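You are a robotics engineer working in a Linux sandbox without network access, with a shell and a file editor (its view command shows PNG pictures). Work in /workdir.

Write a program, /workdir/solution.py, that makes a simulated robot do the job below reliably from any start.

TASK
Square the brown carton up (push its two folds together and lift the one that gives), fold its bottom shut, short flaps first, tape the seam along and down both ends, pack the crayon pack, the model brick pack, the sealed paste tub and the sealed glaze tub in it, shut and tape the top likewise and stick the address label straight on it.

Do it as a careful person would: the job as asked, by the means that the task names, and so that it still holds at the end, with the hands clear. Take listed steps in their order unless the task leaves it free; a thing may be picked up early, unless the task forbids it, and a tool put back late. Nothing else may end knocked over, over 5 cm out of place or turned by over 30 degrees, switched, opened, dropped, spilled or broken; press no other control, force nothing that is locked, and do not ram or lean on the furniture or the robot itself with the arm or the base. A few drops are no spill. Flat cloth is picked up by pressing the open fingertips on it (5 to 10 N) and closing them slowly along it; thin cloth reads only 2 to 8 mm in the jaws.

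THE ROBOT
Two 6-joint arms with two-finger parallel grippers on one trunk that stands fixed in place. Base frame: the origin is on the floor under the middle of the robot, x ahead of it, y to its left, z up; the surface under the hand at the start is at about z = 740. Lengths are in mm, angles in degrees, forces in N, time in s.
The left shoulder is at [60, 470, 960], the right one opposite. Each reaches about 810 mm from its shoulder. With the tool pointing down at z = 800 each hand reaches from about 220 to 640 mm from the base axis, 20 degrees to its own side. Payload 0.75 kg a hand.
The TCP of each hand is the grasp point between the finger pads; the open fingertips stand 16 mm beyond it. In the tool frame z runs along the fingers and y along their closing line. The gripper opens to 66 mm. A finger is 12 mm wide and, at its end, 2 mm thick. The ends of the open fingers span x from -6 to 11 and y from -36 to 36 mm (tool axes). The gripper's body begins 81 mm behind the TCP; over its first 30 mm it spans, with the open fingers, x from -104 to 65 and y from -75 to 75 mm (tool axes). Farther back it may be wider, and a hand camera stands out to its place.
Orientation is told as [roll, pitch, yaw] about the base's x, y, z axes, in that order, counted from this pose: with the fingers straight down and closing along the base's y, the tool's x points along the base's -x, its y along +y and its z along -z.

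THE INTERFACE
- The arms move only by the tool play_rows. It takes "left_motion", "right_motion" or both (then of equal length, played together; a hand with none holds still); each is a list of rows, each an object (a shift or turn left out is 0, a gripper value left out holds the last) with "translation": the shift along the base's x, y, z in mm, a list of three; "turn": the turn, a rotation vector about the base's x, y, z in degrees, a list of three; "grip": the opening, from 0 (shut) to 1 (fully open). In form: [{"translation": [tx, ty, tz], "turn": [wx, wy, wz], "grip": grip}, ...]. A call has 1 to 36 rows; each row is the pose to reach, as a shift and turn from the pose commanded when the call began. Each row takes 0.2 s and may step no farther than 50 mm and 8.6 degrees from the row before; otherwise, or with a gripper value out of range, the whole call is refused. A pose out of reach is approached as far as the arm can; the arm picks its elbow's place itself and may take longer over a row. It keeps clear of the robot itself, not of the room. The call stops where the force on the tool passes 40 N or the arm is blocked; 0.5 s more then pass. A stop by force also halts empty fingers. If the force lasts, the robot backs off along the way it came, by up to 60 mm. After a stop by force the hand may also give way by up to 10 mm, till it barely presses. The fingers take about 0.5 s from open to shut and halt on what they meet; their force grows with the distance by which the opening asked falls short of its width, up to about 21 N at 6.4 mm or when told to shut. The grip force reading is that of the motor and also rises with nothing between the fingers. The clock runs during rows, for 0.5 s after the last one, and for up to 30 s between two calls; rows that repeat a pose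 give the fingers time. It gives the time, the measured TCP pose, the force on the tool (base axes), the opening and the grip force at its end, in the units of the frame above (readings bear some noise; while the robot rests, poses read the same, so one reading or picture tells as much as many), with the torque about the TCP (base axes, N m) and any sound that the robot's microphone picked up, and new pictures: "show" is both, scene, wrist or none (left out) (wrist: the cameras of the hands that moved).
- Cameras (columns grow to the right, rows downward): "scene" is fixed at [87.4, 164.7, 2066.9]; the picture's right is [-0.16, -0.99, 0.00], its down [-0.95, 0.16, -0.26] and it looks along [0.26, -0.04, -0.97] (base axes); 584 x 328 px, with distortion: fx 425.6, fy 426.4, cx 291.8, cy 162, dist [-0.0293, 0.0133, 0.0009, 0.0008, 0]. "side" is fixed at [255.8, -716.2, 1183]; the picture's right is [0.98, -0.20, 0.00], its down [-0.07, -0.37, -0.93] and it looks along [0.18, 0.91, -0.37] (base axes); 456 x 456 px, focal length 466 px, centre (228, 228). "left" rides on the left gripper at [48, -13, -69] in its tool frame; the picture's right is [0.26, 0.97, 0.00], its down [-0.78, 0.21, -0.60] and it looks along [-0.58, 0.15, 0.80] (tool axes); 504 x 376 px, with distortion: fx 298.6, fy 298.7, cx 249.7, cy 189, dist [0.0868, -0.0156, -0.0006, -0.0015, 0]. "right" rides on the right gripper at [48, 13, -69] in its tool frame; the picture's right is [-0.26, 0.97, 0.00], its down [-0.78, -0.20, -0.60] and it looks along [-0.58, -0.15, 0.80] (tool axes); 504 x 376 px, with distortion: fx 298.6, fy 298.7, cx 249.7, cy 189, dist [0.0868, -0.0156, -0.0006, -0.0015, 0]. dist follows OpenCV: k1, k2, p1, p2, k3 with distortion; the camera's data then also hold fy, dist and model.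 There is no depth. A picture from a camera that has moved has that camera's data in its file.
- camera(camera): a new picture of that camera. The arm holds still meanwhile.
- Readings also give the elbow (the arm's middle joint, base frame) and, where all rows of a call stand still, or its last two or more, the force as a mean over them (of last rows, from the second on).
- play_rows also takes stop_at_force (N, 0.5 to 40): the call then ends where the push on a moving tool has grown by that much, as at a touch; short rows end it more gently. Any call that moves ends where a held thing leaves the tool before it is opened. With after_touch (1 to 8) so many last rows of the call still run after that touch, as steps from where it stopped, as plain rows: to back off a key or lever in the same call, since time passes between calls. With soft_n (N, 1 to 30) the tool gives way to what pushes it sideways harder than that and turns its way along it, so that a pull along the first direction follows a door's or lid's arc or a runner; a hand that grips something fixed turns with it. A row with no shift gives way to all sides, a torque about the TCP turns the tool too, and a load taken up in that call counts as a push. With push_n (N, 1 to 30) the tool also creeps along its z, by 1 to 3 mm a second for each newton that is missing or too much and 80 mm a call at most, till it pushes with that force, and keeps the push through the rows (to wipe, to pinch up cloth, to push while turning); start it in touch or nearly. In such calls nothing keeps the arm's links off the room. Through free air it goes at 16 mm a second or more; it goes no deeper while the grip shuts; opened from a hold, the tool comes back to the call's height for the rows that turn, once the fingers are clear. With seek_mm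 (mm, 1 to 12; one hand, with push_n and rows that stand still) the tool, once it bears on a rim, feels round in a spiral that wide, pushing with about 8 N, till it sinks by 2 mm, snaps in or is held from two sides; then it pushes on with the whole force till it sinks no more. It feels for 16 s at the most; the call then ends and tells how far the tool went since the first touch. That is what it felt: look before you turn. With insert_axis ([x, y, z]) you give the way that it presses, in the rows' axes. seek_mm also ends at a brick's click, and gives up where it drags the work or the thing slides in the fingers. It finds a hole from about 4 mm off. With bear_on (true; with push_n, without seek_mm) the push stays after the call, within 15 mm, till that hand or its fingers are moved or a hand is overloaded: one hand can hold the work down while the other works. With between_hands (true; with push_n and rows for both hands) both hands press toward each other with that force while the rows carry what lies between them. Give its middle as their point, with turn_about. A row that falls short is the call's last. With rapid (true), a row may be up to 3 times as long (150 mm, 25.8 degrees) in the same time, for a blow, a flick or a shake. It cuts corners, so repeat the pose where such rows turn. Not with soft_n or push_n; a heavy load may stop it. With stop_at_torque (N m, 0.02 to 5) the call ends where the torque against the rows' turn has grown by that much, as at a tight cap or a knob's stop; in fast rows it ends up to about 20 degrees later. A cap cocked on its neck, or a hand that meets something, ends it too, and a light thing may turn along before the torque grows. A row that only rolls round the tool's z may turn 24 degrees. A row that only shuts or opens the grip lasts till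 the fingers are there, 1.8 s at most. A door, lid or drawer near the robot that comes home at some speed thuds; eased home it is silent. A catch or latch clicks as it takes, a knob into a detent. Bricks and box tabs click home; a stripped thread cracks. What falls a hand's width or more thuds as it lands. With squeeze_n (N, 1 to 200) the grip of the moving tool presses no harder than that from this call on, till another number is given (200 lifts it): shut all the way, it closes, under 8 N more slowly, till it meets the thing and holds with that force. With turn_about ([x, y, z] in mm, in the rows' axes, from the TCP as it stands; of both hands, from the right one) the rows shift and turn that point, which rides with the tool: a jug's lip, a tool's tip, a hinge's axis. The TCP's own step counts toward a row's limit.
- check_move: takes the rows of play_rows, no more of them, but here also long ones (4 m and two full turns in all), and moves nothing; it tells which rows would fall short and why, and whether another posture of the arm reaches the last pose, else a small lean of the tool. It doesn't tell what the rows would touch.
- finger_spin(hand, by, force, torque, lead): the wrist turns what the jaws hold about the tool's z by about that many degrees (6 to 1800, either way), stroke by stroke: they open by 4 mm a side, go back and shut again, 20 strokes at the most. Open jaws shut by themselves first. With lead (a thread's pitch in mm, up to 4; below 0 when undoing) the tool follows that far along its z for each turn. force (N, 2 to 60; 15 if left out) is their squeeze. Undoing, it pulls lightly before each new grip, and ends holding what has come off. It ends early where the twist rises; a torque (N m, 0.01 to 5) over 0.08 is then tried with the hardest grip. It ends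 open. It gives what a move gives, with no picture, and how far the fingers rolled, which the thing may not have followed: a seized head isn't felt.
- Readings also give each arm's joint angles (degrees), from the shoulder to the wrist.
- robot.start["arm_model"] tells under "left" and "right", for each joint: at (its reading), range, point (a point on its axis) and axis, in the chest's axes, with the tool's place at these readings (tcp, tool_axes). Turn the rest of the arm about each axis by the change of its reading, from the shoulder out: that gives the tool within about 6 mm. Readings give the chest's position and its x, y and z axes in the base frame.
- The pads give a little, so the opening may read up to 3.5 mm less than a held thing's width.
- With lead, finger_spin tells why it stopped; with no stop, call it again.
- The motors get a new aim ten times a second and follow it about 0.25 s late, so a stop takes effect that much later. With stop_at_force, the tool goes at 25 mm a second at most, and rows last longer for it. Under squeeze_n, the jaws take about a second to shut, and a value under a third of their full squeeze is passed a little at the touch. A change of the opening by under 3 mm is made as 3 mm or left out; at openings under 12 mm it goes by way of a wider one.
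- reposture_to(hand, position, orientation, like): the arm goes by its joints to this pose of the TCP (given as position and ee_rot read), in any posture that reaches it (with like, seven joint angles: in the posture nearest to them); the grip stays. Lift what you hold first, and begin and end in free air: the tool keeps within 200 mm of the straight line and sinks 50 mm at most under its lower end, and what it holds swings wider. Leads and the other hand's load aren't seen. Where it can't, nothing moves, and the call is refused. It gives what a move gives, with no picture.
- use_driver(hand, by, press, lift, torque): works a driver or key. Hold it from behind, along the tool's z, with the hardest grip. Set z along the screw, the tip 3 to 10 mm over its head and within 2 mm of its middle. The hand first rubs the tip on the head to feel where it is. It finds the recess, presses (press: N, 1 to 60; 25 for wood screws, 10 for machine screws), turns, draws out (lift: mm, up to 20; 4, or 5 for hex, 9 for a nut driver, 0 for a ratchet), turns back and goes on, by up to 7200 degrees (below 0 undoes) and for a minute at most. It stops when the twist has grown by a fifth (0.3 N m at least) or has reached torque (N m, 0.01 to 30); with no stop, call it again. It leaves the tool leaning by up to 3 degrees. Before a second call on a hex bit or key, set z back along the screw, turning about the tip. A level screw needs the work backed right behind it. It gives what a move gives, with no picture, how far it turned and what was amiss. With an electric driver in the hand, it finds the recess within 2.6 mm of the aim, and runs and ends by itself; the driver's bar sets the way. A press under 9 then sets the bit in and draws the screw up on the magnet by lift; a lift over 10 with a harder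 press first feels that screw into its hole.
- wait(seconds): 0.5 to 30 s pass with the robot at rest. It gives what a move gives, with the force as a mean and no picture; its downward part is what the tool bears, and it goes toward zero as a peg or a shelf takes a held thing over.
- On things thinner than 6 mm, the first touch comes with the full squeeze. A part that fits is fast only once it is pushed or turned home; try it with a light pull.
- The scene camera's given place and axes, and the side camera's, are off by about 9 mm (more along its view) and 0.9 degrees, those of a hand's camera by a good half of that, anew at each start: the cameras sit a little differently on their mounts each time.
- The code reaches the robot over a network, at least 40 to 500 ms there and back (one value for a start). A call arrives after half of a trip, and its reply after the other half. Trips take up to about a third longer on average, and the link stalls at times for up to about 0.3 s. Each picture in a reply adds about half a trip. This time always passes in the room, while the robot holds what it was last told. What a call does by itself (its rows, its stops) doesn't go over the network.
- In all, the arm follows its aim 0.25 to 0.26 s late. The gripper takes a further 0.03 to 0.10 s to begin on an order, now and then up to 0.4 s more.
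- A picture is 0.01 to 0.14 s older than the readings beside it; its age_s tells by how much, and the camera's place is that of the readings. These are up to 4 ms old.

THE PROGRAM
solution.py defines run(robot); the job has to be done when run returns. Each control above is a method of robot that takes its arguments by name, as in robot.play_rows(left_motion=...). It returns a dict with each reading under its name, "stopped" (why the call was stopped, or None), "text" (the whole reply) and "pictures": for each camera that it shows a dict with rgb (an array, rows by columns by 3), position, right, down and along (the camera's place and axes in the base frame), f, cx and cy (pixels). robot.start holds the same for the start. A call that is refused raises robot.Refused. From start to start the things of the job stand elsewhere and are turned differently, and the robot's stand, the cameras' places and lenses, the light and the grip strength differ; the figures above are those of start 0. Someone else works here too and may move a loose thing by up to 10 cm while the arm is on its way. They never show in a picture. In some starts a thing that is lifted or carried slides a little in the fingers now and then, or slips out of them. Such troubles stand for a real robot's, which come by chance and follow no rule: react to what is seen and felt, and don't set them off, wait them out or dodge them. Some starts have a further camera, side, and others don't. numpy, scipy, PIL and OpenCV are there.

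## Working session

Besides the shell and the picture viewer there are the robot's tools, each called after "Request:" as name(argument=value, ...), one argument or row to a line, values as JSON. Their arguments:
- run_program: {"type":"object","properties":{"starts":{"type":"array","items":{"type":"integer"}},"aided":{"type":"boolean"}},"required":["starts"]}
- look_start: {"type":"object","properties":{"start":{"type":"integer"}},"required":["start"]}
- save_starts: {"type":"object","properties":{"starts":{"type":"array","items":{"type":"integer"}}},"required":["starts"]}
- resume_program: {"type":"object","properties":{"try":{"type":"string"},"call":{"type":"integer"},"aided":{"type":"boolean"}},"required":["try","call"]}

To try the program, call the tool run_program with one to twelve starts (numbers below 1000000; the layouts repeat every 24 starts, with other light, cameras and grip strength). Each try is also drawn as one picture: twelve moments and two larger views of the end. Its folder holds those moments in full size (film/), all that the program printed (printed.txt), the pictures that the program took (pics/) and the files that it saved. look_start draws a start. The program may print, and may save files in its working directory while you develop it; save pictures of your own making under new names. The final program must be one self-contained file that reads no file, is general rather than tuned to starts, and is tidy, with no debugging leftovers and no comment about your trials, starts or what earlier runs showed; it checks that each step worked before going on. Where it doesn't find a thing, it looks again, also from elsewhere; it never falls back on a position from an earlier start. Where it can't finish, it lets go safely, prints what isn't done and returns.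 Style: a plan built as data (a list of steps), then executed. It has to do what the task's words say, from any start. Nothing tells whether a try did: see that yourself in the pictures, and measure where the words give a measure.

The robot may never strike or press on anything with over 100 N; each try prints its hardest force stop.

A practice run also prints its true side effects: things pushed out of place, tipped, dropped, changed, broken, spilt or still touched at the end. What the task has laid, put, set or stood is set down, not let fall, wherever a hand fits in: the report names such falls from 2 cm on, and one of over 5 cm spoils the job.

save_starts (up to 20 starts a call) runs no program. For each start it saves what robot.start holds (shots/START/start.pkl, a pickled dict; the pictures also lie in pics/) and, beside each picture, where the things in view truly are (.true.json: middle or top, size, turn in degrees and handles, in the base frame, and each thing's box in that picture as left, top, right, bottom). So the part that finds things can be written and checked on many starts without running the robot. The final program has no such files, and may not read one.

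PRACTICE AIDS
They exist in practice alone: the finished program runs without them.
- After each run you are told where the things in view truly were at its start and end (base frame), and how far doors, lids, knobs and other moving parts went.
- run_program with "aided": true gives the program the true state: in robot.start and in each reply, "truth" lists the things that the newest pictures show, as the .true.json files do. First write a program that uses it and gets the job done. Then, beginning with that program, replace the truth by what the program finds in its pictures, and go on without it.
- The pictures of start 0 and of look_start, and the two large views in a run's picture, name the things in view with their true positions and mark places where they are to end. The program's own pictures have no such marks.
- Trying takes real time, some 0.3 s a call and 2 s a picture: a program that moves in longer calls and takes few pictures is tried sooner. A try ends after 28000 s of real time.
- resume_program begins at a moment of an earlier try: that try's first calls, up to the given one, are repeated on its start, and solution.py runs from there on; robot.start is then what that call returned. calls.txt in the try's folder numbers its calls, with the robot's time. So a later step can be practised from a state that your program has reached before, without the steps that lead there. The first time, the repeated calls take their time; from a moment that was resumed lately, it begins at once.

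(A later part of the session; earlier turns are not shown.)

```bash
cd /workdir; cat src/job.py
```

```text
from find import *

# ---------------------------------------------------------------- the steps of the job

NEAR_EDGE, FAR_EDGE = 330, 612
STANDING, UPRIGHT = TABLE + 50.6 + FLAP, TABLE + TOP
HANGING = STANDING + 22
WRIST_UP = A([0, 0, 0, -150, -50, 0])
# The height at which each thing is gripped, and its place in the carton: along, across, and turned by.
# The tall ones stand in the middle, clear of the short flaps' swing.
SPOTS = {'crayon pack': (20, 55, 5, 0), 'model brick pack': (30, -25, -31, 90), 'paste tub': (36, -25, 41, 0), 'glaze tub': (35, 32, -47, 0)}
SPARE = 14  # how much wider than a thing the jaws open
# A way to pack: its room in all and for the taking, the hand's pose on the thing's foot, and that foot where it stands and in the carton.
Way = namedtuple('Way', 'worth pick grip foot spot')


def upright(x, y, bearing, z):
    return Pose([x, y, z], rz(bearing))


def lying(frame, opening):
    """The carton with its front wall on the table at frame."""
    carton = Carton(frame @ Pose(R=np.column_stack([Y, Z, X])), opening)
    return carton.at(carton.pose + (frame([0, 0, BOARD]) - carton.wall('front').p))


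def under(carton):
    return Pose([*carton.wall('front').p[:2], TABLE], rz(bearing_of(carton.pose.R[:, 2])))


def on_side(pose):
    return Pose([pose.p[0], pose.p[1] + 20, TABLE + WIDTH / 2], rz(bearing_of(pose.R[:, 0]) - 9) @ rx(90))


def gun_in_hand(grip):
    """Its balls, its load and its roller, in the tool's axes."""
    gun = grip.inv()
    return np.column_stack([gun(GUN_BALLS[:, :3]), GUN_BALLS[:, 3]]), (.3, gun([-110, 35, 0])), gun.p


def choose(first, spread, margins, enough=12, count=260):
    """The place near first whose least margin is greatest, and that margin; margins yields them for a place."""
    worth, best = -np.inf, (first, -np.inf)
    for k, step in enumerate(np.random.default_rng(4).normal(size=(count, len(first))) * np.linspace(0, 1.3, count)[:, None] ** .6):
        place = best[0] + step * spread / 2 if k % 2 else first + step * spread
        least, cost = enough, np.linalg.norm((place - first) / spread)
        for margin in margins(*place) if enough - cost > worth else [-np.inf]:
            least = min(least, margin)
            if least - cost <= worth:
                break
        else:
            worth, best = least - cost, (place, least)
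    return best


class Job(Finder):
    def __init__(self, robot):
        super().__init__(robot)
        self.packed, self.grips = {}, {}
        self.sealed, self.gun_home = False, None

    def step(self, name, *arguments):
        getattr(self, name)(*arguments)

    def paths(self, frame, moves):
        paths = {arm: [(frame @ m.poses[k], m.gaps[k]) for m in moves if m.poses[k]] for k, arm in enumerate(self.arms)}
        return {arm: ([pose for pose, _ in paths[arm]], paths[arm][0][1]) for arm in (self.R, self.L) if paths[arm]}

    def approach(self, frame, moves, extra=()):
        for arm, (path, gap) in self.paths(frame, moves).items():
            if moves[0].poses[self.arms.index(arm)]:
                self.travel(arm, path, gap, extra)

    def perform(self, frame, moves):
        for move in moves:
            how = dict({'speed': 60}, **move.how)
            settle, firm = how.pop('settle', False), how.pop('firm', False)
            paths = {arm: frame @ pose for arm, pose in zip(self.arms, move.poses) if pose}
            self.move(paths, forces={arm: frame.R @ f for arm, f in zip(self.arms, move.push) if f is not None},
                      grips={arm: gap for arm, gap in zip(self.arms, move.gaps) if gap is not None}, **how)
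            if settle:
                self.settle(*paths)
            for arm in paths:
                arm.make_up(firm)

    def do(self, frame, moves, extra=()):
        self.approach(frame, moves, extra)
        self.perform(frame, moves[1:])

    def back_off(self, arm):
        """Back along the fingers, or straight up from pressing or with a load, as far as the arm can."""
        way = Z if arm.holds or arm.force[2] < -5 else -arm.target.R[:, 2]
        self.move({arm: arm.target}, forces={arm: NONE})
        for length in (65, 50, 35, 20):
            try:
                return self.move({arm: arm.target + length * way}, speed=50)
            except Unreachable:
                continue

    def pause(self, seconds):
        self.read(self.robot.wait(seconds=seconds))

    def ease(self, frame, moves, carried=None, without=None):
        """How well the arms can make these moves: the least room of the joints (degrees) or clearance (2 mm)."""
        least = np.inf
        blocks = self.obstacles(without)
        for arm, (path, gap) in self.paths(frame, moves).items():
            tracks = postures(arm, path, False)
            if not tracks:
                return -50
            track = max(tracks, key=lambda t: min(map(room, t)))
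            own, arm.carried = arm.carried, arm.carried if carried is None else A(carried).reshape(-1, 4)
            space, things = Space(arm, blocks), Space(arm, blocks[len(self.room):])
            clearance = min(*(space.clearance(q, False) for q in track), *(things.clearance_of(pose, gap or 0) for pose in path))
            bends, elbow = track[:, 4] * np.sign(track[0, 4]), track[:, 2].min()
            least = min(least, *map(room, track), bends.min(), clearance / 2 + 2, elbow - 58 if without else elbow / 2 - 10)
            arm.carried = own
        return least

    def leeway(self, *cartons):
        """How far they keep from the other things, on the same scale."""
        points = np.vstack([block.rim() for blocks in self.things.values() for block in blocks])
        gaps = [block.distance(points) for carton in cartons for block in carton.blocks().values()]
        return (min(gaps) if min(gaps) > 3 else min(carton.footprint.distance(points) for carton in cartons)) / 2 + 2

    # ---- squaring up

    def line_up(self):
        """Drags the flat carton to where both hands can work on it."""
        def margins(x, y, yaw):
            frame = Pose([x, y, TABLE], rz(yaw))
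            yield frame([-126.6, -25, 0])[0] - NEAR_EDGE + 6
            yield farthest - lying(frame, 2).corners[:, 0].max() + 12
            yield self.leeway(lying(frame, 2), lying(frame, 110))
            yield self.ease(frame, sum(crack_moves(), []))
            yield self.ease(Pose(), hook_moves(lying(frame, 55)))

        if self.carton.opening > 40:
            return
        farthest = max(FAR_EDGE, self.carton.corners[:, 0].max())
        for attempt in range(4):
            now = under(self.see_carton(spread=(5, 5, 2), opening=1))
            (x, y, yaw), least = choose(A([max(now.p[0], 472), now.p[1], 0]), [12, 18, 4], margins, 10)
            if min(margins(*now.p[:2], bearing_of(now.R[:, 0]))) > max(least - 2 - attempt, min(3, least - 1 - attempt / 2)):
                return
            start, goal = (frame @ Pose([0, -75, 0]) for frame in (now, Pose([x, y, TABLE], rz(yaw))))
            ways = [[start.toward(goal, share) + bow * np.sin(share * np.pi) * Y for share in (.15, .3, .5, .75, 1)] for bow in (0, 12, -12, 25, -25)]
            way = max(ways, key=lambda way: min(8, self.leeway(*(lying(frame @ Pose([0, 75, 0]), 2) for frame in way[:-1]))))
            self.do(start, [press_flat(90), press_flat(6, settle=True), press_flat(0, speed=20), press_flat(0, 8)])
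            for frame in way:
                self.perform(frame, [press_flat(0, 8, speed=40, spin=12)])
            self.perform(goal, [press_flat(6, speed=30), press_flat(70)])
            self.carton = lying(goal @ Pose([0, 75, 0]), 2)
        raise Failed('the flat carton does not get to a good place')

    def open_up(self):
        if self.carton.opening > 40:
            return
        frame = under(self.carton)
        crack, widen, leave = crack_moves()
        self.do(frame, crack)
        flat, views = self.carton, [self.overview(), self.view(self.R)]
        fits = [self.fit_carton(views, flat.opened(a), [5, 8, 3], 5) for a in (4, 26)]
        self.note('crack', *[(round(c.opening), round(f.found), f.shown) for c, f in fits])
        if best_fit(fits)[0].opening < 15:
            raise Failed('the fold has not given')
        self.perform(frame, widen + leave)
        self.carton = self.carton.opened(55)
        if self.see_carton(opening=10).opening < 40:
            raise Failed('the carton has not opened')

    def take_up(self):
        """The right hand takes the carton by a long bottom flap and holds it bottom up."""
        R, carton = self.R, self.carton
        if carton.pose.R[2, 2] > .5:
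            self.do(Pose(), carry_moves(carton, carton.pose)[0])
        else:
            self.do(Pose(), hook_moves(carton))
            carton = carton.at(R.target @ pinch(carton.flap('back', 'bottom'), 33, 0).inv() @ carton.pose).turned_over()
        self.carton, held = carton, R.target.inv() @ carton.pose
        points = held(carton.pose.inv()(carton.hull.rim(45)))
        R.take('carton', np.column_stack([points, [4] * len(points)]))
        self.check_hold(R, BOARD)
        self.move({R: R.target + 40 * Z})
        self.carton = carton.at(R.target @ held)
        self.go(R, R.ik((self.shearing_place() + 25 * Z) @ held.inv()))
        R.take('carton')
        self.carton = carton.at(R.pose @ held)
        self.check_hold(R, BOARD)
        self.see_carton(spread=(8, 8, 4, 8, 3, 3), opening=6)

    def shearing_place(self):
        def margins(x, y):
            frame = upright(x, y, 90, HANGING)
            yield self.leeway(Carton(frame, opening), Carton(frame, 45))
            yield self.ease(frame, sum(shear_moves(opening, wall), []), ())
            yield x - NEAR_EDGE - 70

        opening, wall = self.carton.opening, self.carton.wall('front').inv() @ self.R.target
        return upright(*choose(A([420, -75]), [15, 25], margins)[0], 90, HANGING)

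    def bring_held(self, goal, **how):
        self.move({self.R: goal @ self.carton.pose.inv() @ self.R.target}, **how)
        self.carton = self.carton.at(goal)

    def square_up(self):
        """Shears the hanging carton beyond square until it stays square, and stands it where it is to be shut."""
        self.take_up()
        frame = self.shearing_place()
        for _ in range(4):
            self.bring_held(frame, speed=40)
            push, back = shear_moves(self.carton.opening, self.carton.wall('front').inv() @ self.R.target)
            self.do(frame, push)
            self.pause(14)
            self.perform(frame, back)
            self.carton = Carton(frame)
            if self.see_carton(spread=(6, 6, 3, 5, 2, 2), opening=6).opening < 93:
                break
        self.park(self.L)
        self.set_carton_down(self.working_place(STANDING)[0])
        if abs(self.see_carton(opening=4).opening - 90) > 4:
            raise Failed('the carton is not square')

    def set_carton_down(self, place):
        R = self.R
        self.bring_held(upright(*place, HANGING), speed=60)
        self.settle(R)
        self.bring_held(upright(*place, STANDING), speed=25)
        R.take(None)
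        self.grip({R: 30})
        self.back_off(R)

    # ---- shutting and taping the end that is up

    def elbow_room(self, frame):
        """How far the end of the gun's handle keeps from the left arm while that holds the carton."""
        tracks = postures(self.L, [frame @ corner_moves()[0][-1].poses[0]])
        ends = A([(frame @ move.poses[1] @ GUN_GRIP.inv())(GUN_BALLS[-1, :3]) for move in tape_moves(GUN_GRIP)[5]])
        points, radii = balls(self.L, tracks[0][0], 0) if tracks else (ends, 0)
        return (np.linalg.norm(points - ends[:, None], axis=2) - radii).min() - GUN_BALLS[-1, 3]

    def work_margins(self, x, y, bearing, z):
        frame = upright(x, y, bearing, z)
        yield self.leeway(self.carton.at(frame)) - 4
        yield self.elbow_room(upright(x, y, bearing - 2.5, z)) / 3 + 2
        yield self.ease(frame, short_moves()) + 3
        yield self.ease(frame, sum(tape_moves(GUN_GRIP), []), gun_in_hand(GUN_GRIP)[0], 'tape gun')
        yield self.ease(frame, long_moves(-16 * (z < STANDING - 20)) + sum(seam_moves(), [])) + 3
        yield self.ease(frame, crease_moves())
        yield self.ease(frame, sum(corner_moves(), []))
        if frame.p[2] > UPRIGHT + 20:
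            yield self.ease(Pose(), tumble_moves(self.carton.at(frame), on_side(frame), *TO_SIDE))

    def work_margin(self):
        pose = self.carton.pose
        return min(self.work_margins(*pose.p[:2], bearing_of(pose.R[:, 0]), pose.p[2]))

    def carry(self, goal):
        """Sets the carton at goal, by a long flap that stands up or else between both hands; tells whether there was room to."""
        ways = [sum(carry_moves(self.carton, goal, *grip), []) for grip in (('front', 33, 180), ('back', -30, 0)) if abs(self.carton.angles(grip[:1])) < 25]
        ways = [(min(4, self.ease(Pose(), moves)), moves) for moves in ways + [tumble_moves(self.carton, goal, *LEVEL)]]
        ease, moves = max(ways, key=lambda way: way[0])
        if ease > 2:
            self.do(Pose(), moves)
            self.carton = self.carton.at(goal)
        return ease > 2

    def working_place(self, z):
        return choose(A([412, -127, 114.5]), [12, 16, 3], lambda *place: self.work_margins(*place, z), 8)

    def bring_to_work(self):
        if self.carton.pose.p[2] > UPRIGHT + 20 and self.carton.angles(SHORT).min() < 48 and abs(self.carton.opening - 90) > 4:
            self.square_up()
        place, least = self.working_place(self.carton.pose.p[2])
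        for attempt in range(4):
            margin = self.work_margin()
            if margin > min(least - 2, 4) - attempt:
                return
            if self.carry(upright(*place, self.carton.pose.p[2])):
                self.see_carton(LONG)
            elif margin > 0:
                return
            else:
                self.stand_long_flaps()
        raise Failed('the carton does not get to a good place')

    def stand_long_flaps(self):
        """Gets them upright or a little outward, clear of the short ones' way."""
        peaks = A([30.0, 30.0])
        for _ in range(5):
            angles = self.carton.angles(LONG)[::-1]
            if angles.max() > 3:
                self.do(self.carton.pose, each(*(spread_moves(a, min(a - 8, -30)) for a in angles)))
                self.carton.set(LONG, -12)
            elif angles.min() < -16:
                self.do(self.carton.pose, each(*(raise_moves(a, peak if a < -12 else a + 20) for a, peak in zip(angles, peaks))))
                self.carton.set(LONG, -10)
                peaks += 6
            else:
                return
            self.see_carton(LONG)
        raise Failed('the long flaps do not stand up')

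    def fold_short_flaps(self):
        for _ in range(4):
            angles = self.carton.angles(SHORT)
            if angles.min() > 85:
                return
            if angles.min() < 48:
                self.do(self.carton.pose, short_moves(max(0, angles.min() - 10)))
< truncated lines 311-340 >
...R)

        self.go(R, R.ik(hand(75), WRIST_UP), 56)
        self.settle(R)
        self.places['tape gun'] = self.confirm('tape gun', R)
        path = self.gun_path(self.places['tape gun'], GUN_GRIP)
        self.move({R: hand(12)}, speed=60)
        self.settle(R)
        self.move({R: hand(0)}, speed=25)
        self.grip({R: 0}, hold=5)
        if not 15 < R.gap < 27:
            raise Failed('the hand has missed the handle')
        self.gun_home = self.gun_home or self.places['tape gun']
        del self.things['tape gun']
        self.hold_gun(GUN_GRIP)
        self.move({R: path}, speed=60)
        self.check_hold(R, 21)

    def hold_gun(self, grip):
        self.grips['tape gun'] = grip
        self.R.take('tape gun', *gun_in_hand(grip))

    def measure_gun(self):
        grip, fit = self.gun_grip(self.grips['tape gun'])
        if fit.share < .3:
            raise Failed('the gun does not show in the hand')
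        self.hold_gun(grip)
        stages = tape_moves(grip)
        if not postures(self.R, self.paths(self.carton.pose, sum(stages, []))[self.R][0], False):
            raise Failed('the gun has turned too far in the hand')
        return stages

    def roller(self):
        """Where the readings put its middle, from the middle of the carton's top."""
        return self.carton.pose.inv()(self.R.pose(self.R.point)) - TOP * Z

    def perform_until(self, moves, done):
        return any(self.perform(self.carton.pose, [move]) or done() for move in moves)

    def tape(self):
        frame = self.carton.pose
        stages = tape_moves(self.grips['tape gun'])
        self.approach(frame, sum(stages, []))
        self.perform(frame, self.measure_gun()[0][1:2])
        near, up, over, first, second, down, cut, away = self.measure_gun()
        self.taped = None
        self.perform(frame, near[2:] + up)
        wall = self.roller()[0]
        if not self.perform_until(over, lambda: self.roller()[0] > wall + 6) or self.perform_until(first, lambda: self.roller()[2] < 2):
            raise Failed('the roller has not got onto the top')
        hold, leave = corner_moves()
        self.perform(frame, seam_moves()[1])
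        self.do(frame, hold)
        if self.perform_until(second, lambda: self.roller()[2] < 0 or abs(self.roller()[1]) > 14):
            raise Failed('the roller has left the seam')
        self.perform(frame, down)
        self.perform_until(cut, lambda: 'snap' in self.sounds)
        self.perform(frame, away[:1] + leave)
        self.park(self.L)
        self.perform(frame, away[1:])

    def put_back(self, name):
        arm, pose = next(arm for arm in self.arms if arm.holds == name), self.gun_home if name == 'tape gun' else self.places[name]
        path = self.gun_path(pose, self.grips[name])[::-1] if name == 'tape gun' else [pose @ self.grips[name] + z * Z for z in (80, 25, 0)]
        self.travel(arm, path)
        self.move({arm: path[1:]}, speed=30)
        if arm.gap < 1 and name != 'label':
            raise Failed(f'the {name} has left the hand')
        arm.take(None)
        self.grip({arm: min(66, arm.gap + 30)})
        self.move({arm: arm.target + 100 * Z})
        self.know(name, pose)

    def tidy_gun(self):
        """Brings a gun that has been dropped back to its place."""
        if any(A(self.places['tape gun'].apart(self.gun_home)) > [20, 12]):
            self.fetch_gun()
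            self.put_back('tape gun')
        self.gun_home = None

    def see_tape(self):
        """Notes whether tape holds the flaps, and whether it seals them: all along the seam and down both ends."""
        frame = self.see_carton(LONG).pose
        seam = [frame @ Pose([along, 0, TOP]) for along in range(-104, 105, 16)]
        depths = (12, 22, 32, 50) if frame.p[2] > UPRIGHT + 20 else (12, 22, 32)
        stations = seam + [frame @ Pose([end * LENGTH / 2, 0, TOP - down], ry(end * 90)) for end in (-1, 1) for down in depths]
        covers = []
        for aside in (0, 25, -25):
            for arm in self.arms:
                end = frame([-arm.side * LENGTH / 2, 0, TOP - 10])
                covers.append(list(self.tape_cover(self.look(arm, end, bearing_of(end - frame.p) + aside, 45, 260), stations)))
            best = [max((c for c in column if c is not None), default=None) for column in zip(*covers)]
            self.note('tape', [None if b is None else round(b, 2) for b in best])
            if None not in best and min(best) > .25:
                break
        covered = [cover is None or cover > .25 for cover in best]
        self.taped = bool(sum(covered[:len(seam)]) > 4 and self.carton.angles(LONG).max() > 70)
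        if self.taped:
            self.carton.set(WALLS, 90)
        self.sealed = self.taped and all(covered)

    def check_tape(self):
        self.see_tape()
        if not self.sealed:
            raise Failed('the tape does not cover the seam and both ends')

    # ---- turning over and packing

    def tumble(self, goal, how):
        moves = tumble_moves(self.carton, goal, *how)
        self.approach(Pose(), moves)
        self.perform(Pose(), moves[1:3])
        held = self.R.target.inv() @ self.carton.pose
        try:
            self.perform(Pose(), moves[3:-1])
        finally:
            self.carton = self.carton.at(self.R.target @ held)
        self.carton = self.carton.at(goal)
        self.perform(Pose(), moves[-1:])

    def packing_place(self):
        def margins(x, y, bearing):
            frame = upright(x, y, bearing, UPRIGHT)
            yield self.leeway(Carton(frame))
            yield Carton(frame).hull.distance(grippers) / 2 + 2
            yield self.ease(frame, spread_moves(0, -115) + [one(LEFT, tip_at([-22, -25, -35], DOWN @ rz(90)))]) + 2
            if self.taped:
                yield self.ease(Pose(), tumble_moves(self.carton, frame @ Pose(R=rx(180)), *TO_BOTTOM))

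        grippers = np.vstack([self.places[name]([[0, y, 100] for y in (-78, 0, 78)]) for name in ITEMS if 'pack' in name])
        return upright(*choose(A([375, -8, 95]), [8, 10, 3], margins)[0], UPRIGHT)

    def turn_over(self):
        if self.taped and self.carton.pose.R[2, 2] > .5:
            self.tumble(on_side(self.carton.pose), TO_SIDE)
            self.see_carton()
        if self.taped and self.carton.pose.R[2, 2] > -.5:
            self.tumble(self.packing_place() @ Pose(R=rx(180)), TO_BOTTOM)
        if self.taped:
            self.carton, self.taped, self.sealed = self.carton.turned_over(), False, False
        self.see_carton(WALLS)
        place = self.packing_place()
        if any(A(self.carton.pose.apart(place)) > [30, 10]) and self.carry(place):
            self.see_carton(WALLS)

    def spread_long_flaps(self):
        for _ in range(3):
            angles = self.carton.angles(LONG)[::-1]
            if angles.max() < -52:
                return
            self.do(self.carton.pose, each(*(spread_moves(a, -115) for a in angles)))
            self.carton.set(LONG, -66)
            self.see_carton(LONG)
        raise Failed('the long flaps do not stay spread')

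    def ways_to_pack(self, name):
        """Finds the thing, and gives the ways of gripping it, the one that leaves most room first."""
        (length, width, thickness), (height, *place, yaw) = THINGS[name].size, SPOTS[name]
        turns, middle = [Pose(R=rz(a)) for a in range(0, 360, 180 if length > width else 15)], Pose(thickness / 2 * Z)
        pose = self.find(name)
        del self.things[name]
        feet = [(pose @ t @ Pose(R=rx(lean)) @ middle.inv(), abs(lean)) for t in turns for lean in ((0, -9, 9, -16, 16) if length > width else (0,))]
        packed = [block for other, pose in self.packed.items() for block in THINGS[other].blocks(self.carton.pose @ pose)]
        space, inside, ways = self.space(self.L, width + 10), Space(self.L, packed + [self.carton.blocks()[wall] for wall in WALLS]), []

        def worth(*path):
            tracks = postures(self.L, path, False)
            return max([min(*map(room, t), t[:, 2].min() - 18, *(space.clearance(q, False) for q in t)) for t in tracks], default=-99)

        for pitch in (-24, -18, -9, 0, 9, 18):
            for along in np.unique(np.linspace(width - length, length - width, 5) / 2):
                grip = tip_at([along, 0, height], ry(pitch) @ DOWN) @ Pose([0, 0, 10])
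                picks = [(min(worth(hand @ Pose([0, 0, -70]), hand), space.clearance_of(hand, width + SPARE) + 3, 12) - lean / 3, foot)
                         for foot, lean in feet for hand in [foot @ grip]]
                puts = [(min(worth(hand + 135 * Z, hand + 60 * Z, hand), inside.clearance_of(hand, width) + 6, 12), spot)
                        for spot in (Pose([*place, FLOOR], rz(yaw)) @ t for t in turns) for hand in [self.carton.pose @ spot @ grip]]
                (pick, foot), (put, spot) = (max(choices, key=lambda choice: choice[0]) for choices in (picks, puts))
                ways.append(Way(min(pick, put) + max(pick, put) / 5 - abs(along) * .05 - abs(pitch) * .03, pick, grip, foot, spot))
        self.know(name, pose)
        return sorted(ways, key=lambda way: -way.worth)

    def take_item(self, name, way):
        L, (length, width, height), grip = self.L, THINGS[name].size, way.grip
        self.note('packing', way.worth, way.pick, turn_of(grip.R @ DOWN), grip.p, 'lean', np.degrees(np.arccos(min(1, way.foot.R[2, 2]))))
        self.travel(L, [way.foot @ grip @ Pose([0, 0, -back]) for back in (58, 0)], width + SPARE)
        self.settle(L)
        foot = self.confirm(name, L) @ self.places[name].inv() @ way.foot
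        self.move({L: foot @ grip @ Pose([0, 0, grip([2.8, 0, 16])[2] - height - 7])})
        self.settle(L)
        self.move({L: foot @ grip}, speed=40)
        self.grip({L: 0}, hold=5)
        middles = grip.inv()([[x, 0, height / 2] for x in np.linspace(width - length, length - width, 3) / 2])
        self.places[name], self.grips[name] = foot @ Pose(height / 2 * Z), grip + -height / 2 * Z
        L.take(name, np.column_stack([middles, [np.hypot(width, height) / 2] * 3]), (.1, middles[1]))
        del self.things[name]
        self.check_hold(L, width)

    def draw_out(self, name, way):
        """Sets it a little farther from the label's feeder."""
        L = self.L
        self.take_item(name, way)
        shift = 28 * unit((self.places[name].p - self.things['label'][0].pose.p) * [1, 1, 0])
        self.move({L: [L.target + 8 * Z, L.target + 8 * Z + shift, L.target + Z + shift]}, speed=30)
        L.take(None)
        self.grip({L: L.gap + SPARE})
        self.move({L: L.target @ Pose([0, 0, -70])}, speed=60)
        self.know(name, self.places[name] + shift)

    def pack(self, name):
        if name in self.grips and self.note_packed(name):
            return
        L, width, ways = self.L, THINGS[name].size[1], self.ways_to_pack(name)
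        if Space(L, self.things['label']).clearance_of(ways[0].foot @ ways[0].grip, width + SPARE) < 4:
            self.draw_out(name, max(ways, key=lambda way: way.pick))
            ways = self.ways_to_pack(name)
        if ways[0].worth < -4:
            raise Failed(f'there is no room to pack the {name}')
        self.take_item(name, ways[0])
        self.move({L: L.target @ Pose([0, 0, -70])}, speed=60)
        self.check_hold(L, width)
        hand = self.carton.pose @ ways[0].spot @ ways[0].grip
        self.travel(L, [hand + 135 * Z, hand])
        self.check_hold(L, width)
        self.move({L: hand + 45 * Z}, speed=60)
        self.settle(L)
        self.move({L: hand + -Z}, speed=30, persist=0)
        L.take(None)
        self.grip({L: width + 6})
        self.move({L: hand + 135 * Z}, speed=60)
        self.see_carton()
        if not self.note_packed(name):
            raise Failed(f'the {name} is not in the carton')

    def note_packed(self, name):
        pose = self.see_in_carton(name)
        if pose:
            self.packed[name] = pose
        return pose

    def check_hold(self, arm, width):
        if not max(.8, width - 6) < arm.gap < width + 3:
            raise Failed(f'the {arm.holds} is not in the hand')

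    # ---- the label

    def peel_label(self):
        if self.L.holds:
            return
        reach, pull = peel_moves()
        frame = self.find('label')
        self.approach(frame, reach + pull)
        self.settle(self.L)
        self.confirm('label', self.L)
        self.perform(frame, reach[1:] + pull)
        self.grips['label'] = reach[-1].poses[0]
        self.L.take('label', LABEL_BALLS)

    def stick_label(self):
        L, frame = self.L, self.see_carton().pose
        self.do(frame, label_moves()[0][:2])
        slip, fit = self.label_slip(self.look(self.R, L.pose([0, -10, 60]), bearing_of(-frame.R[:, 0]), 45, 300))
        if fit.share < .5:
            L.take(None)
            raise Failed('the label is not in the hand')
        lay, pin, press = label_moves(slip)
        self.perform(frame, lay[1:])
        L.take(None)
        self.do(frame, pin)
        self.park(L)
        self.perform(frame, press)

    def check_label(self):
        frame = self.see_carton().pose
        view = self.look(self.R, frame([0, LABEL_SIDE, TOP]), rise=75, distance=280)
        pose, _ = STUCK_LABEL.spot(view, frame.p, 110, Pose((frame.p[2] + TOP) * Z))
        pose, fit = STUCK_LABEL.fit([view], pose, [4, 4, 4])
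        pose = frame.inv() @ pose
        self.note('label', pose.p, wrap(bearing_of(pose.R[:, 0]), 180), fit.share)
        if fit.share < .5 or abs(wrap(bearing_of(pose.R[:, 0]), 180)) > 6 or abs(pose.p[1]) > 44:
            raise Failed('the label does not lie straight on the top')

    # ---- after a mishap

    def withdraw(self, arm):
        """Out of whatever the hand is at, with what it means to hold."""
        if arm.holds != 'label' and arm.gap < 1 or arm.holds == 'carton' and arm.gap > 7:
            arm.take(None)
        if arm.holds == 'carton':
            return self.set_carton_down([*self.carton.pose.p[:2], 90])
        if not arm.holds and 1 < arm.gap < 40:
            self.grip({arm: min(66, arm.gap + 30)}, forces={arm: NONE})
        if arm.force.any() or self.carton and self.carton.hull.distance(balls(arm, arm.goal, arm.gap)[0]) < 30:
            self.back_off(arm)

    def clear_hands(self, keep=()):
        for arm in (self.R, self.L):
            self.withdraw(arm)
        self.park()
        for arm in self.arms:
            if arm.holds and arm.holds not in keep:
                self.put_back(arm.holds)
        self.park()

    def recover(self):
        self.clear_hands(keep=['label'])
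        if self.gun_home and 'tape gun' not in self.things:
            self.find('tape gun')
        if self.carton and any(A(self.carton.pose.apart(self.carton.resting().pose)) > [6, 4]):
            self.see_fallen_carton()
        if self.taped is None:
            self.see_tape()
        elif self.carton:
            self.see_carton(WALLS if self.carton.pose.R[2, 2] > .5 else (), opening=10)
```

```bash
cd /workdir; cat src/arm.py
```

```text
import re
from collections import namedtuple
from functools import lru_cache

import cv2
import numpy as np
from scipy.optimize import least_squares
from scipy.spatial.transform import Rotation

A = np.array
X, Y, Z = np.eye(3)
DOWN = np.diag([-1.0, 1.0, -1.0])
TABLE = 740.0


def unit(v):
    v = np.asarray(v, float)
    return v / np.linalg.norm(v)


def rx(a):
    c, s = np.cos(np.radians(a)), np.sin(np.radians(a))
    return A([[1.0, 0, 0], [0, c, -s], [0, s, c]])


def ry(a):
    c, s = np.cos(np.radians(a)), np.sin(np.radians(a))
    return A([[c, 0, s], [0, 1.0, 0], [-s, 0, c]])


def rz(a):
    c, s = np.cos(np.radians(a)), np.sin(np.radians(a))
    return A([[c, -s, 0], [s, c, 0], [0, 0, 1.0]])


def turn(w):
    return cv2.Rodrigues(np.radians(np.asarray(w, float)))[0]


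def turn_of(R):
    return np.degrees(Rotation.from_matrix(R).as_rotvec())


def wrap(a, period=360.0):
    return (a + period / 2) % period - period / 2


class Pose:
    """A place (mm) and three axes (the columns of R)."""

    def __init__(self, p=(0, 0, 0), R=None):
        self.p = np.asarray(p, float)
        self.R = np.eye(3) if R is None else R

    def __matmul__(self, other):
        return Pose(self.p + self.R @ other.p, self.R @ other.R)

    def __call__(self, points):
        return self.p + np.asarray(points, float) @ self.R.T

    def __add__(self, shift):
        return Pose(self.p + np.asarray(shift, float), self.R)

    def inv(self):
        return Pose(-self.R.T @ self.p, self.R.T)

    def toward(self, other, share):
        return Pose(self.p + (other.p - self.p) * share, turn(turn_of(other.R @ self.R.T) * share) @ self.R)

    def apart(self, other):
        return np.linalg.norm(other.p - self.p), np.linalg.norm(turn_of(other.R @ self.R.T))


def axes(z, y):
    """Tool axes with the fingers along z and the closing line as near to y as may be."""
    z = unit(z)
    y = unit(np.asarray(y, float) - z * (z @ y))
    return np.column_stack([np.cross(y, z), y, z])


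def tilt(bearing, angle, roll=0):
    """Tool axes with the fingers tipped from straight down toward a bearing."""
    return rz(bearing) @ ry(-angle) @ DOWN @ rz(roll)


def tip_at(place, R, x=2.8, y=0.0):
    """The pose that brings a point at the fingers' ends to this place."""
    return Pose(A(place, float) - R @ A([x, y, 16]), R)


def bearing_of(v):
    return np.degrees(np.arctan2(v[1], v[0]))


class Failed(Exception):
    pass


class Unreachable(Failed):
    pass


class Stopped(Failed):
    pass


# The elbow is straight at 11 degrees, and could flip over there.
LIMITS = A([[-175, 175], [-104, 70], [17, 178], [-175, 175], [-105, 126], [-175, 175]], float)
UPPER, FORE, HAND = np.hypot(60, 300), 300.0, 199.7
GIVE = A([.69, .16, .15, .7, .5, 6.0])
FRICTION, LOAD_FRICTION = A([.1, .2, .33, .22, .22, 0]), A([0, .6, 0, 0, 0, 0])
# The gripper's body as balls in the tool's axes, and the x and z of the front edge of the bench that the arms stand on.
BODY = A([(0, y, -90, 20) for y in range(-50, 51, 20)] + [(x, y, z, 7) for x in (-13, 13) for y in (-70, 70) for z in (-82, -97)]
         + [(50, y, -82, 18) for y in (-8, 8)] + [(-84, y, -116, 26) for y in (-7, 7)]
         + [(35, 0, -108, 22), (-45, 0, -112, 27), (0, 0, -125, 36), (0, 0, -160, 36), (0, 0, -200, 42)], float)
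BENCH_EDGE = A([180, 835])


def off_bench(aim):
    """The robot won't follow an aim at which, by its own reckoning, the hand meets the bench."""
    over = aim(BODY[:, :3])[:, ::2] - BENCH_EDGE
    gaps = np.linalg.norm(np.maximum(over, 0), axis=1) + np.minimum(over.max(1), 0) - BODY[:, 3]
    over = over[gaps.argmin()]
    way = np.maximum(over, 0) if over.max() > 0 else over == over.max()
    return aim + np.insert(unit(way), 1, 0) * max(0, 1 - gaps.min())


class Arm:
    def __init__(self, name):
        self.name = name
        self.side = 1.0 if name == 'right' else -1.0
        self.shoulder = A([60, -470 * self.side, 960.0])
        self.error = np.zeros(11)
        along = unit([-.5765, -.152 * self.side, .8028])
        self.mount = Pose([48.1, 12.8 * self.side, -69.7], axes(along, np.cross(along, [-.2556 * self.side, .9668, 0])))
        self.q = self.goal = self.aim = None
        self.trim, self.lead, self.drift = np.zeros((3, 6))
        self.gap = 66.0
        self.force = np.zeros(3)
        self.take(None)

    def take(self, name, carried=(), load=None, point=(2.8, 0, 16)):
        """What the hand holds: its balls, its mass and the middle of that, and the point that it presses with (tool axes)."""
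        self.holds, self.carried, self.load, self.point = name, A(carried, float).reshape(-1, 4), load, A(point, float)

    def chain(self, q):
        g = self.side
        upper = rz(g * q[0]) @ ry(q[1])
        fore = upper @ ry(q[2])
        elbow = self.shoulder + upper @ A([60, 0, 300.0])
        wrist = elbow + fore[:, 2] * FORE
        rolled = fore @ rz(g * q[3])
        R = rolled @ ry(q[4]) @ rz(g * q[5])
        joints = [g * Z, upper[:, 1], upper[:, 1], g * fore[:, 2], rolled[:, 1], g * R[:, 2]]
        return Pose(wrist + R[:, 2] * HAND, R), elbow, wrist, joints

    def solve(self, pose, near):
        w = pose.p - pose.R[:, 2] * HAND - self.shoulder
        d = np.linalg.norm(w)
        if not 60 < d < UPPER + FORE - .01:
            raise Unreachable(self.name)
        swing = np.degrees(np.arctan2(w[1], w[0]))
        lean = np.degrees(np.arctan2(np.hypot(w[0], w[1]), w[2]))
        lift = lean - np.degrees(np.arccos((UPPER ** 2 + d * d - FORE ** 2) / (2 * UPPER * d)) + np.arctan2(60, 300))
        fore = lean + np.degrees(np.arccos((FORE ** 2 + d * d - UPPER ** 2) / (2 * FORE * d)))
        M = (rz(swing) @ ry(fore)).T @ pose.R
        bend = np.degrees(np.arccos(np.clip(M[2, 2], -1, 1)))
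        roll, spin = np.degrees(np.arctan2([M[1, 2], M[2, 1]], [M[0, 2], -M[2, 0]])) * self.side
        both = [A([swing * self.side, lift, fore - lift, wrap(roll + k), s * bend, wrap(spin + k)])
                for s, k in ((1, 0), (-1, 180))]
        return min(both, key=lambda q: np.abs(q - near)[3:].sum())

    def base(self, error):
        R = turn([error[9], error[10], 0])
        return Pose(self.shoulder - R @ self.shoulder + error[6:9], R)

    def fk(self, q, error=None):
        error = self.error if error is None else error
        return self.base(error) @ self.chain(q + error[:6])[0]

    def ik(self, pose, near=None):
        near = A([0, 0, 0, 0, 60.0, 0]) if near is None else near
        return self.solve(self.base(self.error).inv() @ pose, near + self.error[:6]) - self.error[:6]

    def sag(self, q, force=np.zeros(3)):
        """How far the joints give under the arm's weight, its load and a force that it exerts."""
        tool, elbow, wrist, joints = self.chain(q)
        loads = [(-7.8 * Z, self.shoulder * .35 + elbow * .65, 1), (-7.4 * Z, elbow * .45 + wrist * .55, 2),
                 (-6.9 * Z, tool([-15, 0, -130]), 5), (-force, tool(self.point), 5)]
        if self.load:
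            loads.append((-9.81 * self.load[0] * Z, tool(self.load[1]), 5))
        pivots = A([self.shoulder, self.shoulder, elbow, wrist, wrist, wrist])
        torque = sum((np.cross(at - pivots, f) * joints).sum(1) * (np.arange(6) <= last) for f, at, last in loads)
        return GIVE * torque / 1000

    def motor_aim(self, q, force, drift=0.0):
        """What to command so that the joints get to q, drifting that way (-1 to 1) against their friction."""
        sag = self.sag(q, force)
        return off_bench(self.chain(q - sag + (FRICTION + LOAD_FRICTION * np.abs(sag)) * drift + self.trim + self.lead)[0])

    def make_up(self, firm):
        """The shoulder's swing gives way most to a load; a firm arm is aimed off by what it misses."""
        most = .9 * abs(self.sag(self.goal, self.force)[0]) * firm
        self.lead[0] = np.clip(self.lead[0] + self.goal[0] - self.q[0], -most, most)

    @property
    def pose(self):
        return self.fk(self.q)

    @property
    def target(self):
        return self.fk(self.goal)


def room(q):
    return np.minimum(q - LIMITS[:, 0], LIMITS[:, 1] - q).min()


class Rig:
    def __init__(self, robot):
        self.robot = robot
        self.L, self.R = Arm('left'), Arm('right')
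        self.arms = (self.L, self.R)
        self.stopped, self.sounds = None, ''
        self.read(robot.start)
        for arm in self.arms:
            arm.goal = arm.q
            arm.aim = arm.chain(arm.q - arm.sag(arm.q))[0]

    def read(self, reply):
        self.reply = reply
        for arm in self.arms:
            q = np.delete(A(reply[arm.name + '_joint angles'], float), 2)
            R = Rotation.from_euler('xyz', reply[arm.name + '_ee_rot'], degrees=True).as_matrix() @ DOWN
            try:
                fine = arm.solve(Pose(reply[arm.name + '_position'], R), q)
            except Unreachable:
                fine = q
            arm.q = fine if np.abs(fine - q).max() < .4 else q
            arm.gap = reply[arm.name + '_finger_gap']

    def sync(self, arm, q, force=None):
        """Command a pose outright, so that the shifts which follow start from a known one."""
        force = arm.force if force is None else force
        aim = arm.motor_aim(q, force) if np.abs(q - arm.q).max() < 12 else None
        arm.goal = q if aim else arm.q
        aim = aim or arm.motor_aim(arm.q, force)
        angles = Rotation.from_matrix(aim.R @ DOWN).as_euler('xyz', degrees=True)
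        try:
            self.read(self.robot.reposture_to(hand=arm.name, position=aim.p.tolist(), orientation=angles.tolist(), like=np.insert(arm.goal, 2, 0).tolist()))
        except self.robot.Refused:
            if not self.stopped:
                return
        arm.aim = aim

    def rows_for(self, tracks, hold, forces):
        """Each arm's joint angles, force and motor aim, from where it is on, in steps that the robot accepts."""
        count, rows = max(len(t) for t in tracks.values()), {}
        for arm, track in tracks.items():
            track = list(track) + [track[-1]] * (count + hold - len(track))
            given = np.vstack([arm.force, forces.get(arm, arm.force)])
            at = np.arange(1, len(track) + 1) / count
            rows[arm], drift = [(arm.goal, arm.force, arm.aim)], np.zeros(6)
            for q, force in zip(track, np.column_stack([np.interp(at, (0, 1), f) for f in given.T])):
                drift = np.clip(drift + (q - rows[arm][-1][0]) / .06, -1, 1)
                rows[arm].append((q, force, arm.motor_aim(q, force, drift)))
            arm.drift = np.where(drift == 0, arm.drift, drift)
        for i in range(count + hold, 0, -1):
            parts = int(max(max(A(r[i - 1][2].apart(r[i][2])) / [44, 7.8]) for r in rows.values())) + 1
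            for r in rows.values():
                (q0, _, aim0), (q, force, aim) = r[i - 1:i + 1]
                r[i:i] = [(q0 + (q - q0) * k / parts, force, aim0.toward(aim, k / parts)) for k in range(1, parts)]
        return rows

    def send(self, aims, grips=()):
        call = {}
        for arm, poses in aims.items():
            grip = {'grip': float(np.clip(grips[arm] / 66, 0, 1))} if arm in grips else {}
            call[arm.name + '_motion'] = [dict(translation=(aim.p - arm.aim.p).tolist(), turn=turn_of(aim.R @ arm.aim.R.T).tolist(), **grip) for aim in poses]
        self.read(self.robot.play_rows(**call))
        for arm, poses in aims.items():
            arm.aim = poses[-1]
        lines = self.reply['text'].splitlines()
        self.stopped = self.reply['stopped'] or ''.join(line for line in lines if 'out of reach' in line)
        self.sounds += ''.join(line for line in lines if line.startswith('heard'))

    def take_up_friction(self, arm, track):
        """A loaded, stretched arm's friction would read as a blow if it all came within one call."""
        steps = np.diff([arm.goal] + list(track), axis=0)
        if arm.load and arm.goal[2] < 80 and (steps * steps[0] >= 0)[:, 1:3].all() and steps.any():
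            self.send({arm: [arm.motor_aim(arm.goal, arm.force, .9 * np.clip(steps.sum(0) / .06, -1, 1))]})

    def play(self, tracks, grips=(), hold=0, forces=None, persist=4):
        """tracks: each arm's joint angles, row by row; forces: what each is to exert by the end."""
        self.sounds = ''
        for arm, track in tracks.items():
            self.take_up_friction(arm, track)
        rows = self.rows_for(tracks, hold, forces or {})
        done, count = 1, len(rows[arm])
        while done < count:
            end = min(count, done + 34)
            for arm in rows:
                end = next((i for i in range(done + 1, end) if arm.aim.apart(rows[arm][i][2])[1] > 165), end)
            aims = {}
            for arm in rows:
                arm.goal, arm.force, last = rows[arm][end - 1]
                aims[arm] = [row[2] for row in rows[arm][done:end]] + [last, arm.motor_aim(arm.goal, arm.force)]
            self.send(aims, grips)
            if not self.stopped:
                done = end
            elif persist and self.false_alarm(rows):
                row = re.search(r'in row (\d+)', self.stopped)
                done = min(done + int(row[1]) - 1 if row else end, end - 1)
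                for arm in rows:
                    arm.goal, arm.force, _ = rows[arm][done - 1]
                self.resume()
                persist -= 1
            else:
                for arm in self.arms if 'measured one' in self.stopped else rows:
                    arm.force, arm.trim, arm.lead = np.zeros(3), np.zeros(6), np.zeros(6)
                    self.sync(arm, arm.q)
                raise Stopped(self.stopped)

    def resume(self):
        """A stop drops both arms' commands; this takes them up again, the one that presses less first and without its force."""
        for _ in range(3):
            for arm in sorted(self.arms, key=lambda arm: -arm.force[2]):
                self.sync(arm, arm.goal, arm.force * (arm.force[2] < -5))
            if not self.reply['stopped']:
                break

    def false_alarm(self, arms):
        """A flap that slides along the fingers counts as a thing lost, and a stretched arm's friction reads as a great force."""
        if 'left the tool' in self.stopped:
            return not any(arm.holds and arm.gap < 1 for arm in arms)
        return 'force on the tool' in self.stopped and any(arm.name in self.stopped and arm.q[2] < 85 for arm in arms)

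    def tracks(self, paths, speed, spin):
        paths = {arm: list(p) if isinstance(p, (list, tuple)) else [p] for arm, p in paths.items()}
        legs = max(len(p) for p in paths.values())
        paths = {arm: [arm.target] + p + [p[-1]] * (legs - len(p)) for arm, p in paths.items()}
        tracks = {arm: [arm.goal] for arm in paths}
        for i in range(legs):
            n = max(max(d / speed, a / spin) for d, a in (p[i].apart(p[i + 1]) for p in paths.values()))
            n = max(1, int(np.ceil(n * 5)))
            for arm, p in paths.items():
                for k in range(1, n + 1):
                    q = arm.ik(p[i].toward(p[i + 1], k / n), tracks[arm][-1])
                    if room(q) < 0 or np.abs(q - tracks[arm][-1]).max() > 40:
                        raise Unreachable(f'{arm.name} {q.round()}')
                    tracks[arm].append(q)
        return {arm: t[1:] for arm, t in tracks.items()}

    def move(self, paths, speed=100, spin=25, **options):
        self.play(self.tracks(paths, speed, spin), **options)

    def swing(self, goals, **options):
        """Straight in joint space."""
        n = 1
        for arm, q in goals.items():
            arm.trim = np.zeros(6)
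            poses = [arm.fk(arm.goal + (q - arm.goal) * u) for u in np.linspace(0, 1, 11)]
            n = max(n, max(max(d / 30, a / 6) for d, a in (a.apart(b) for a, b in zip(poses, poses[1:]))) * 10)
        n = int(np.ceil(n))
        self.play({arm: [arm.goal + (q - arm.goal) * k / n for k in range(1, n + 1)] for arm, q in goals.items()}, **options)

    def settle(self, *arms, tries=2, within=1.0):
        """Backs each joint off a little and comes up again from the same side, aiming off by what it missed."""
        for _ in range(tries):
            off = [arm for arm in arms if any(A(arm.pose.apart(arm.target)) > [within, .5])]
            if not off:
                break
            for arm in off:
                arm.trim = np.clip(arm.trim + arm.goal - arm.q, -2, 2)
            self.play({arm: [arm.goal - .2 * np.where(arm.drift < 0, -1, 1)] * 2 + [arm.goal] for arm in off}, hold=1)

    def grip(self, gaps, hold=3, **options):
        self.play({arm: [arm.goal] for arm in gaps}, grips=gaps, hold=hold, **options)
```

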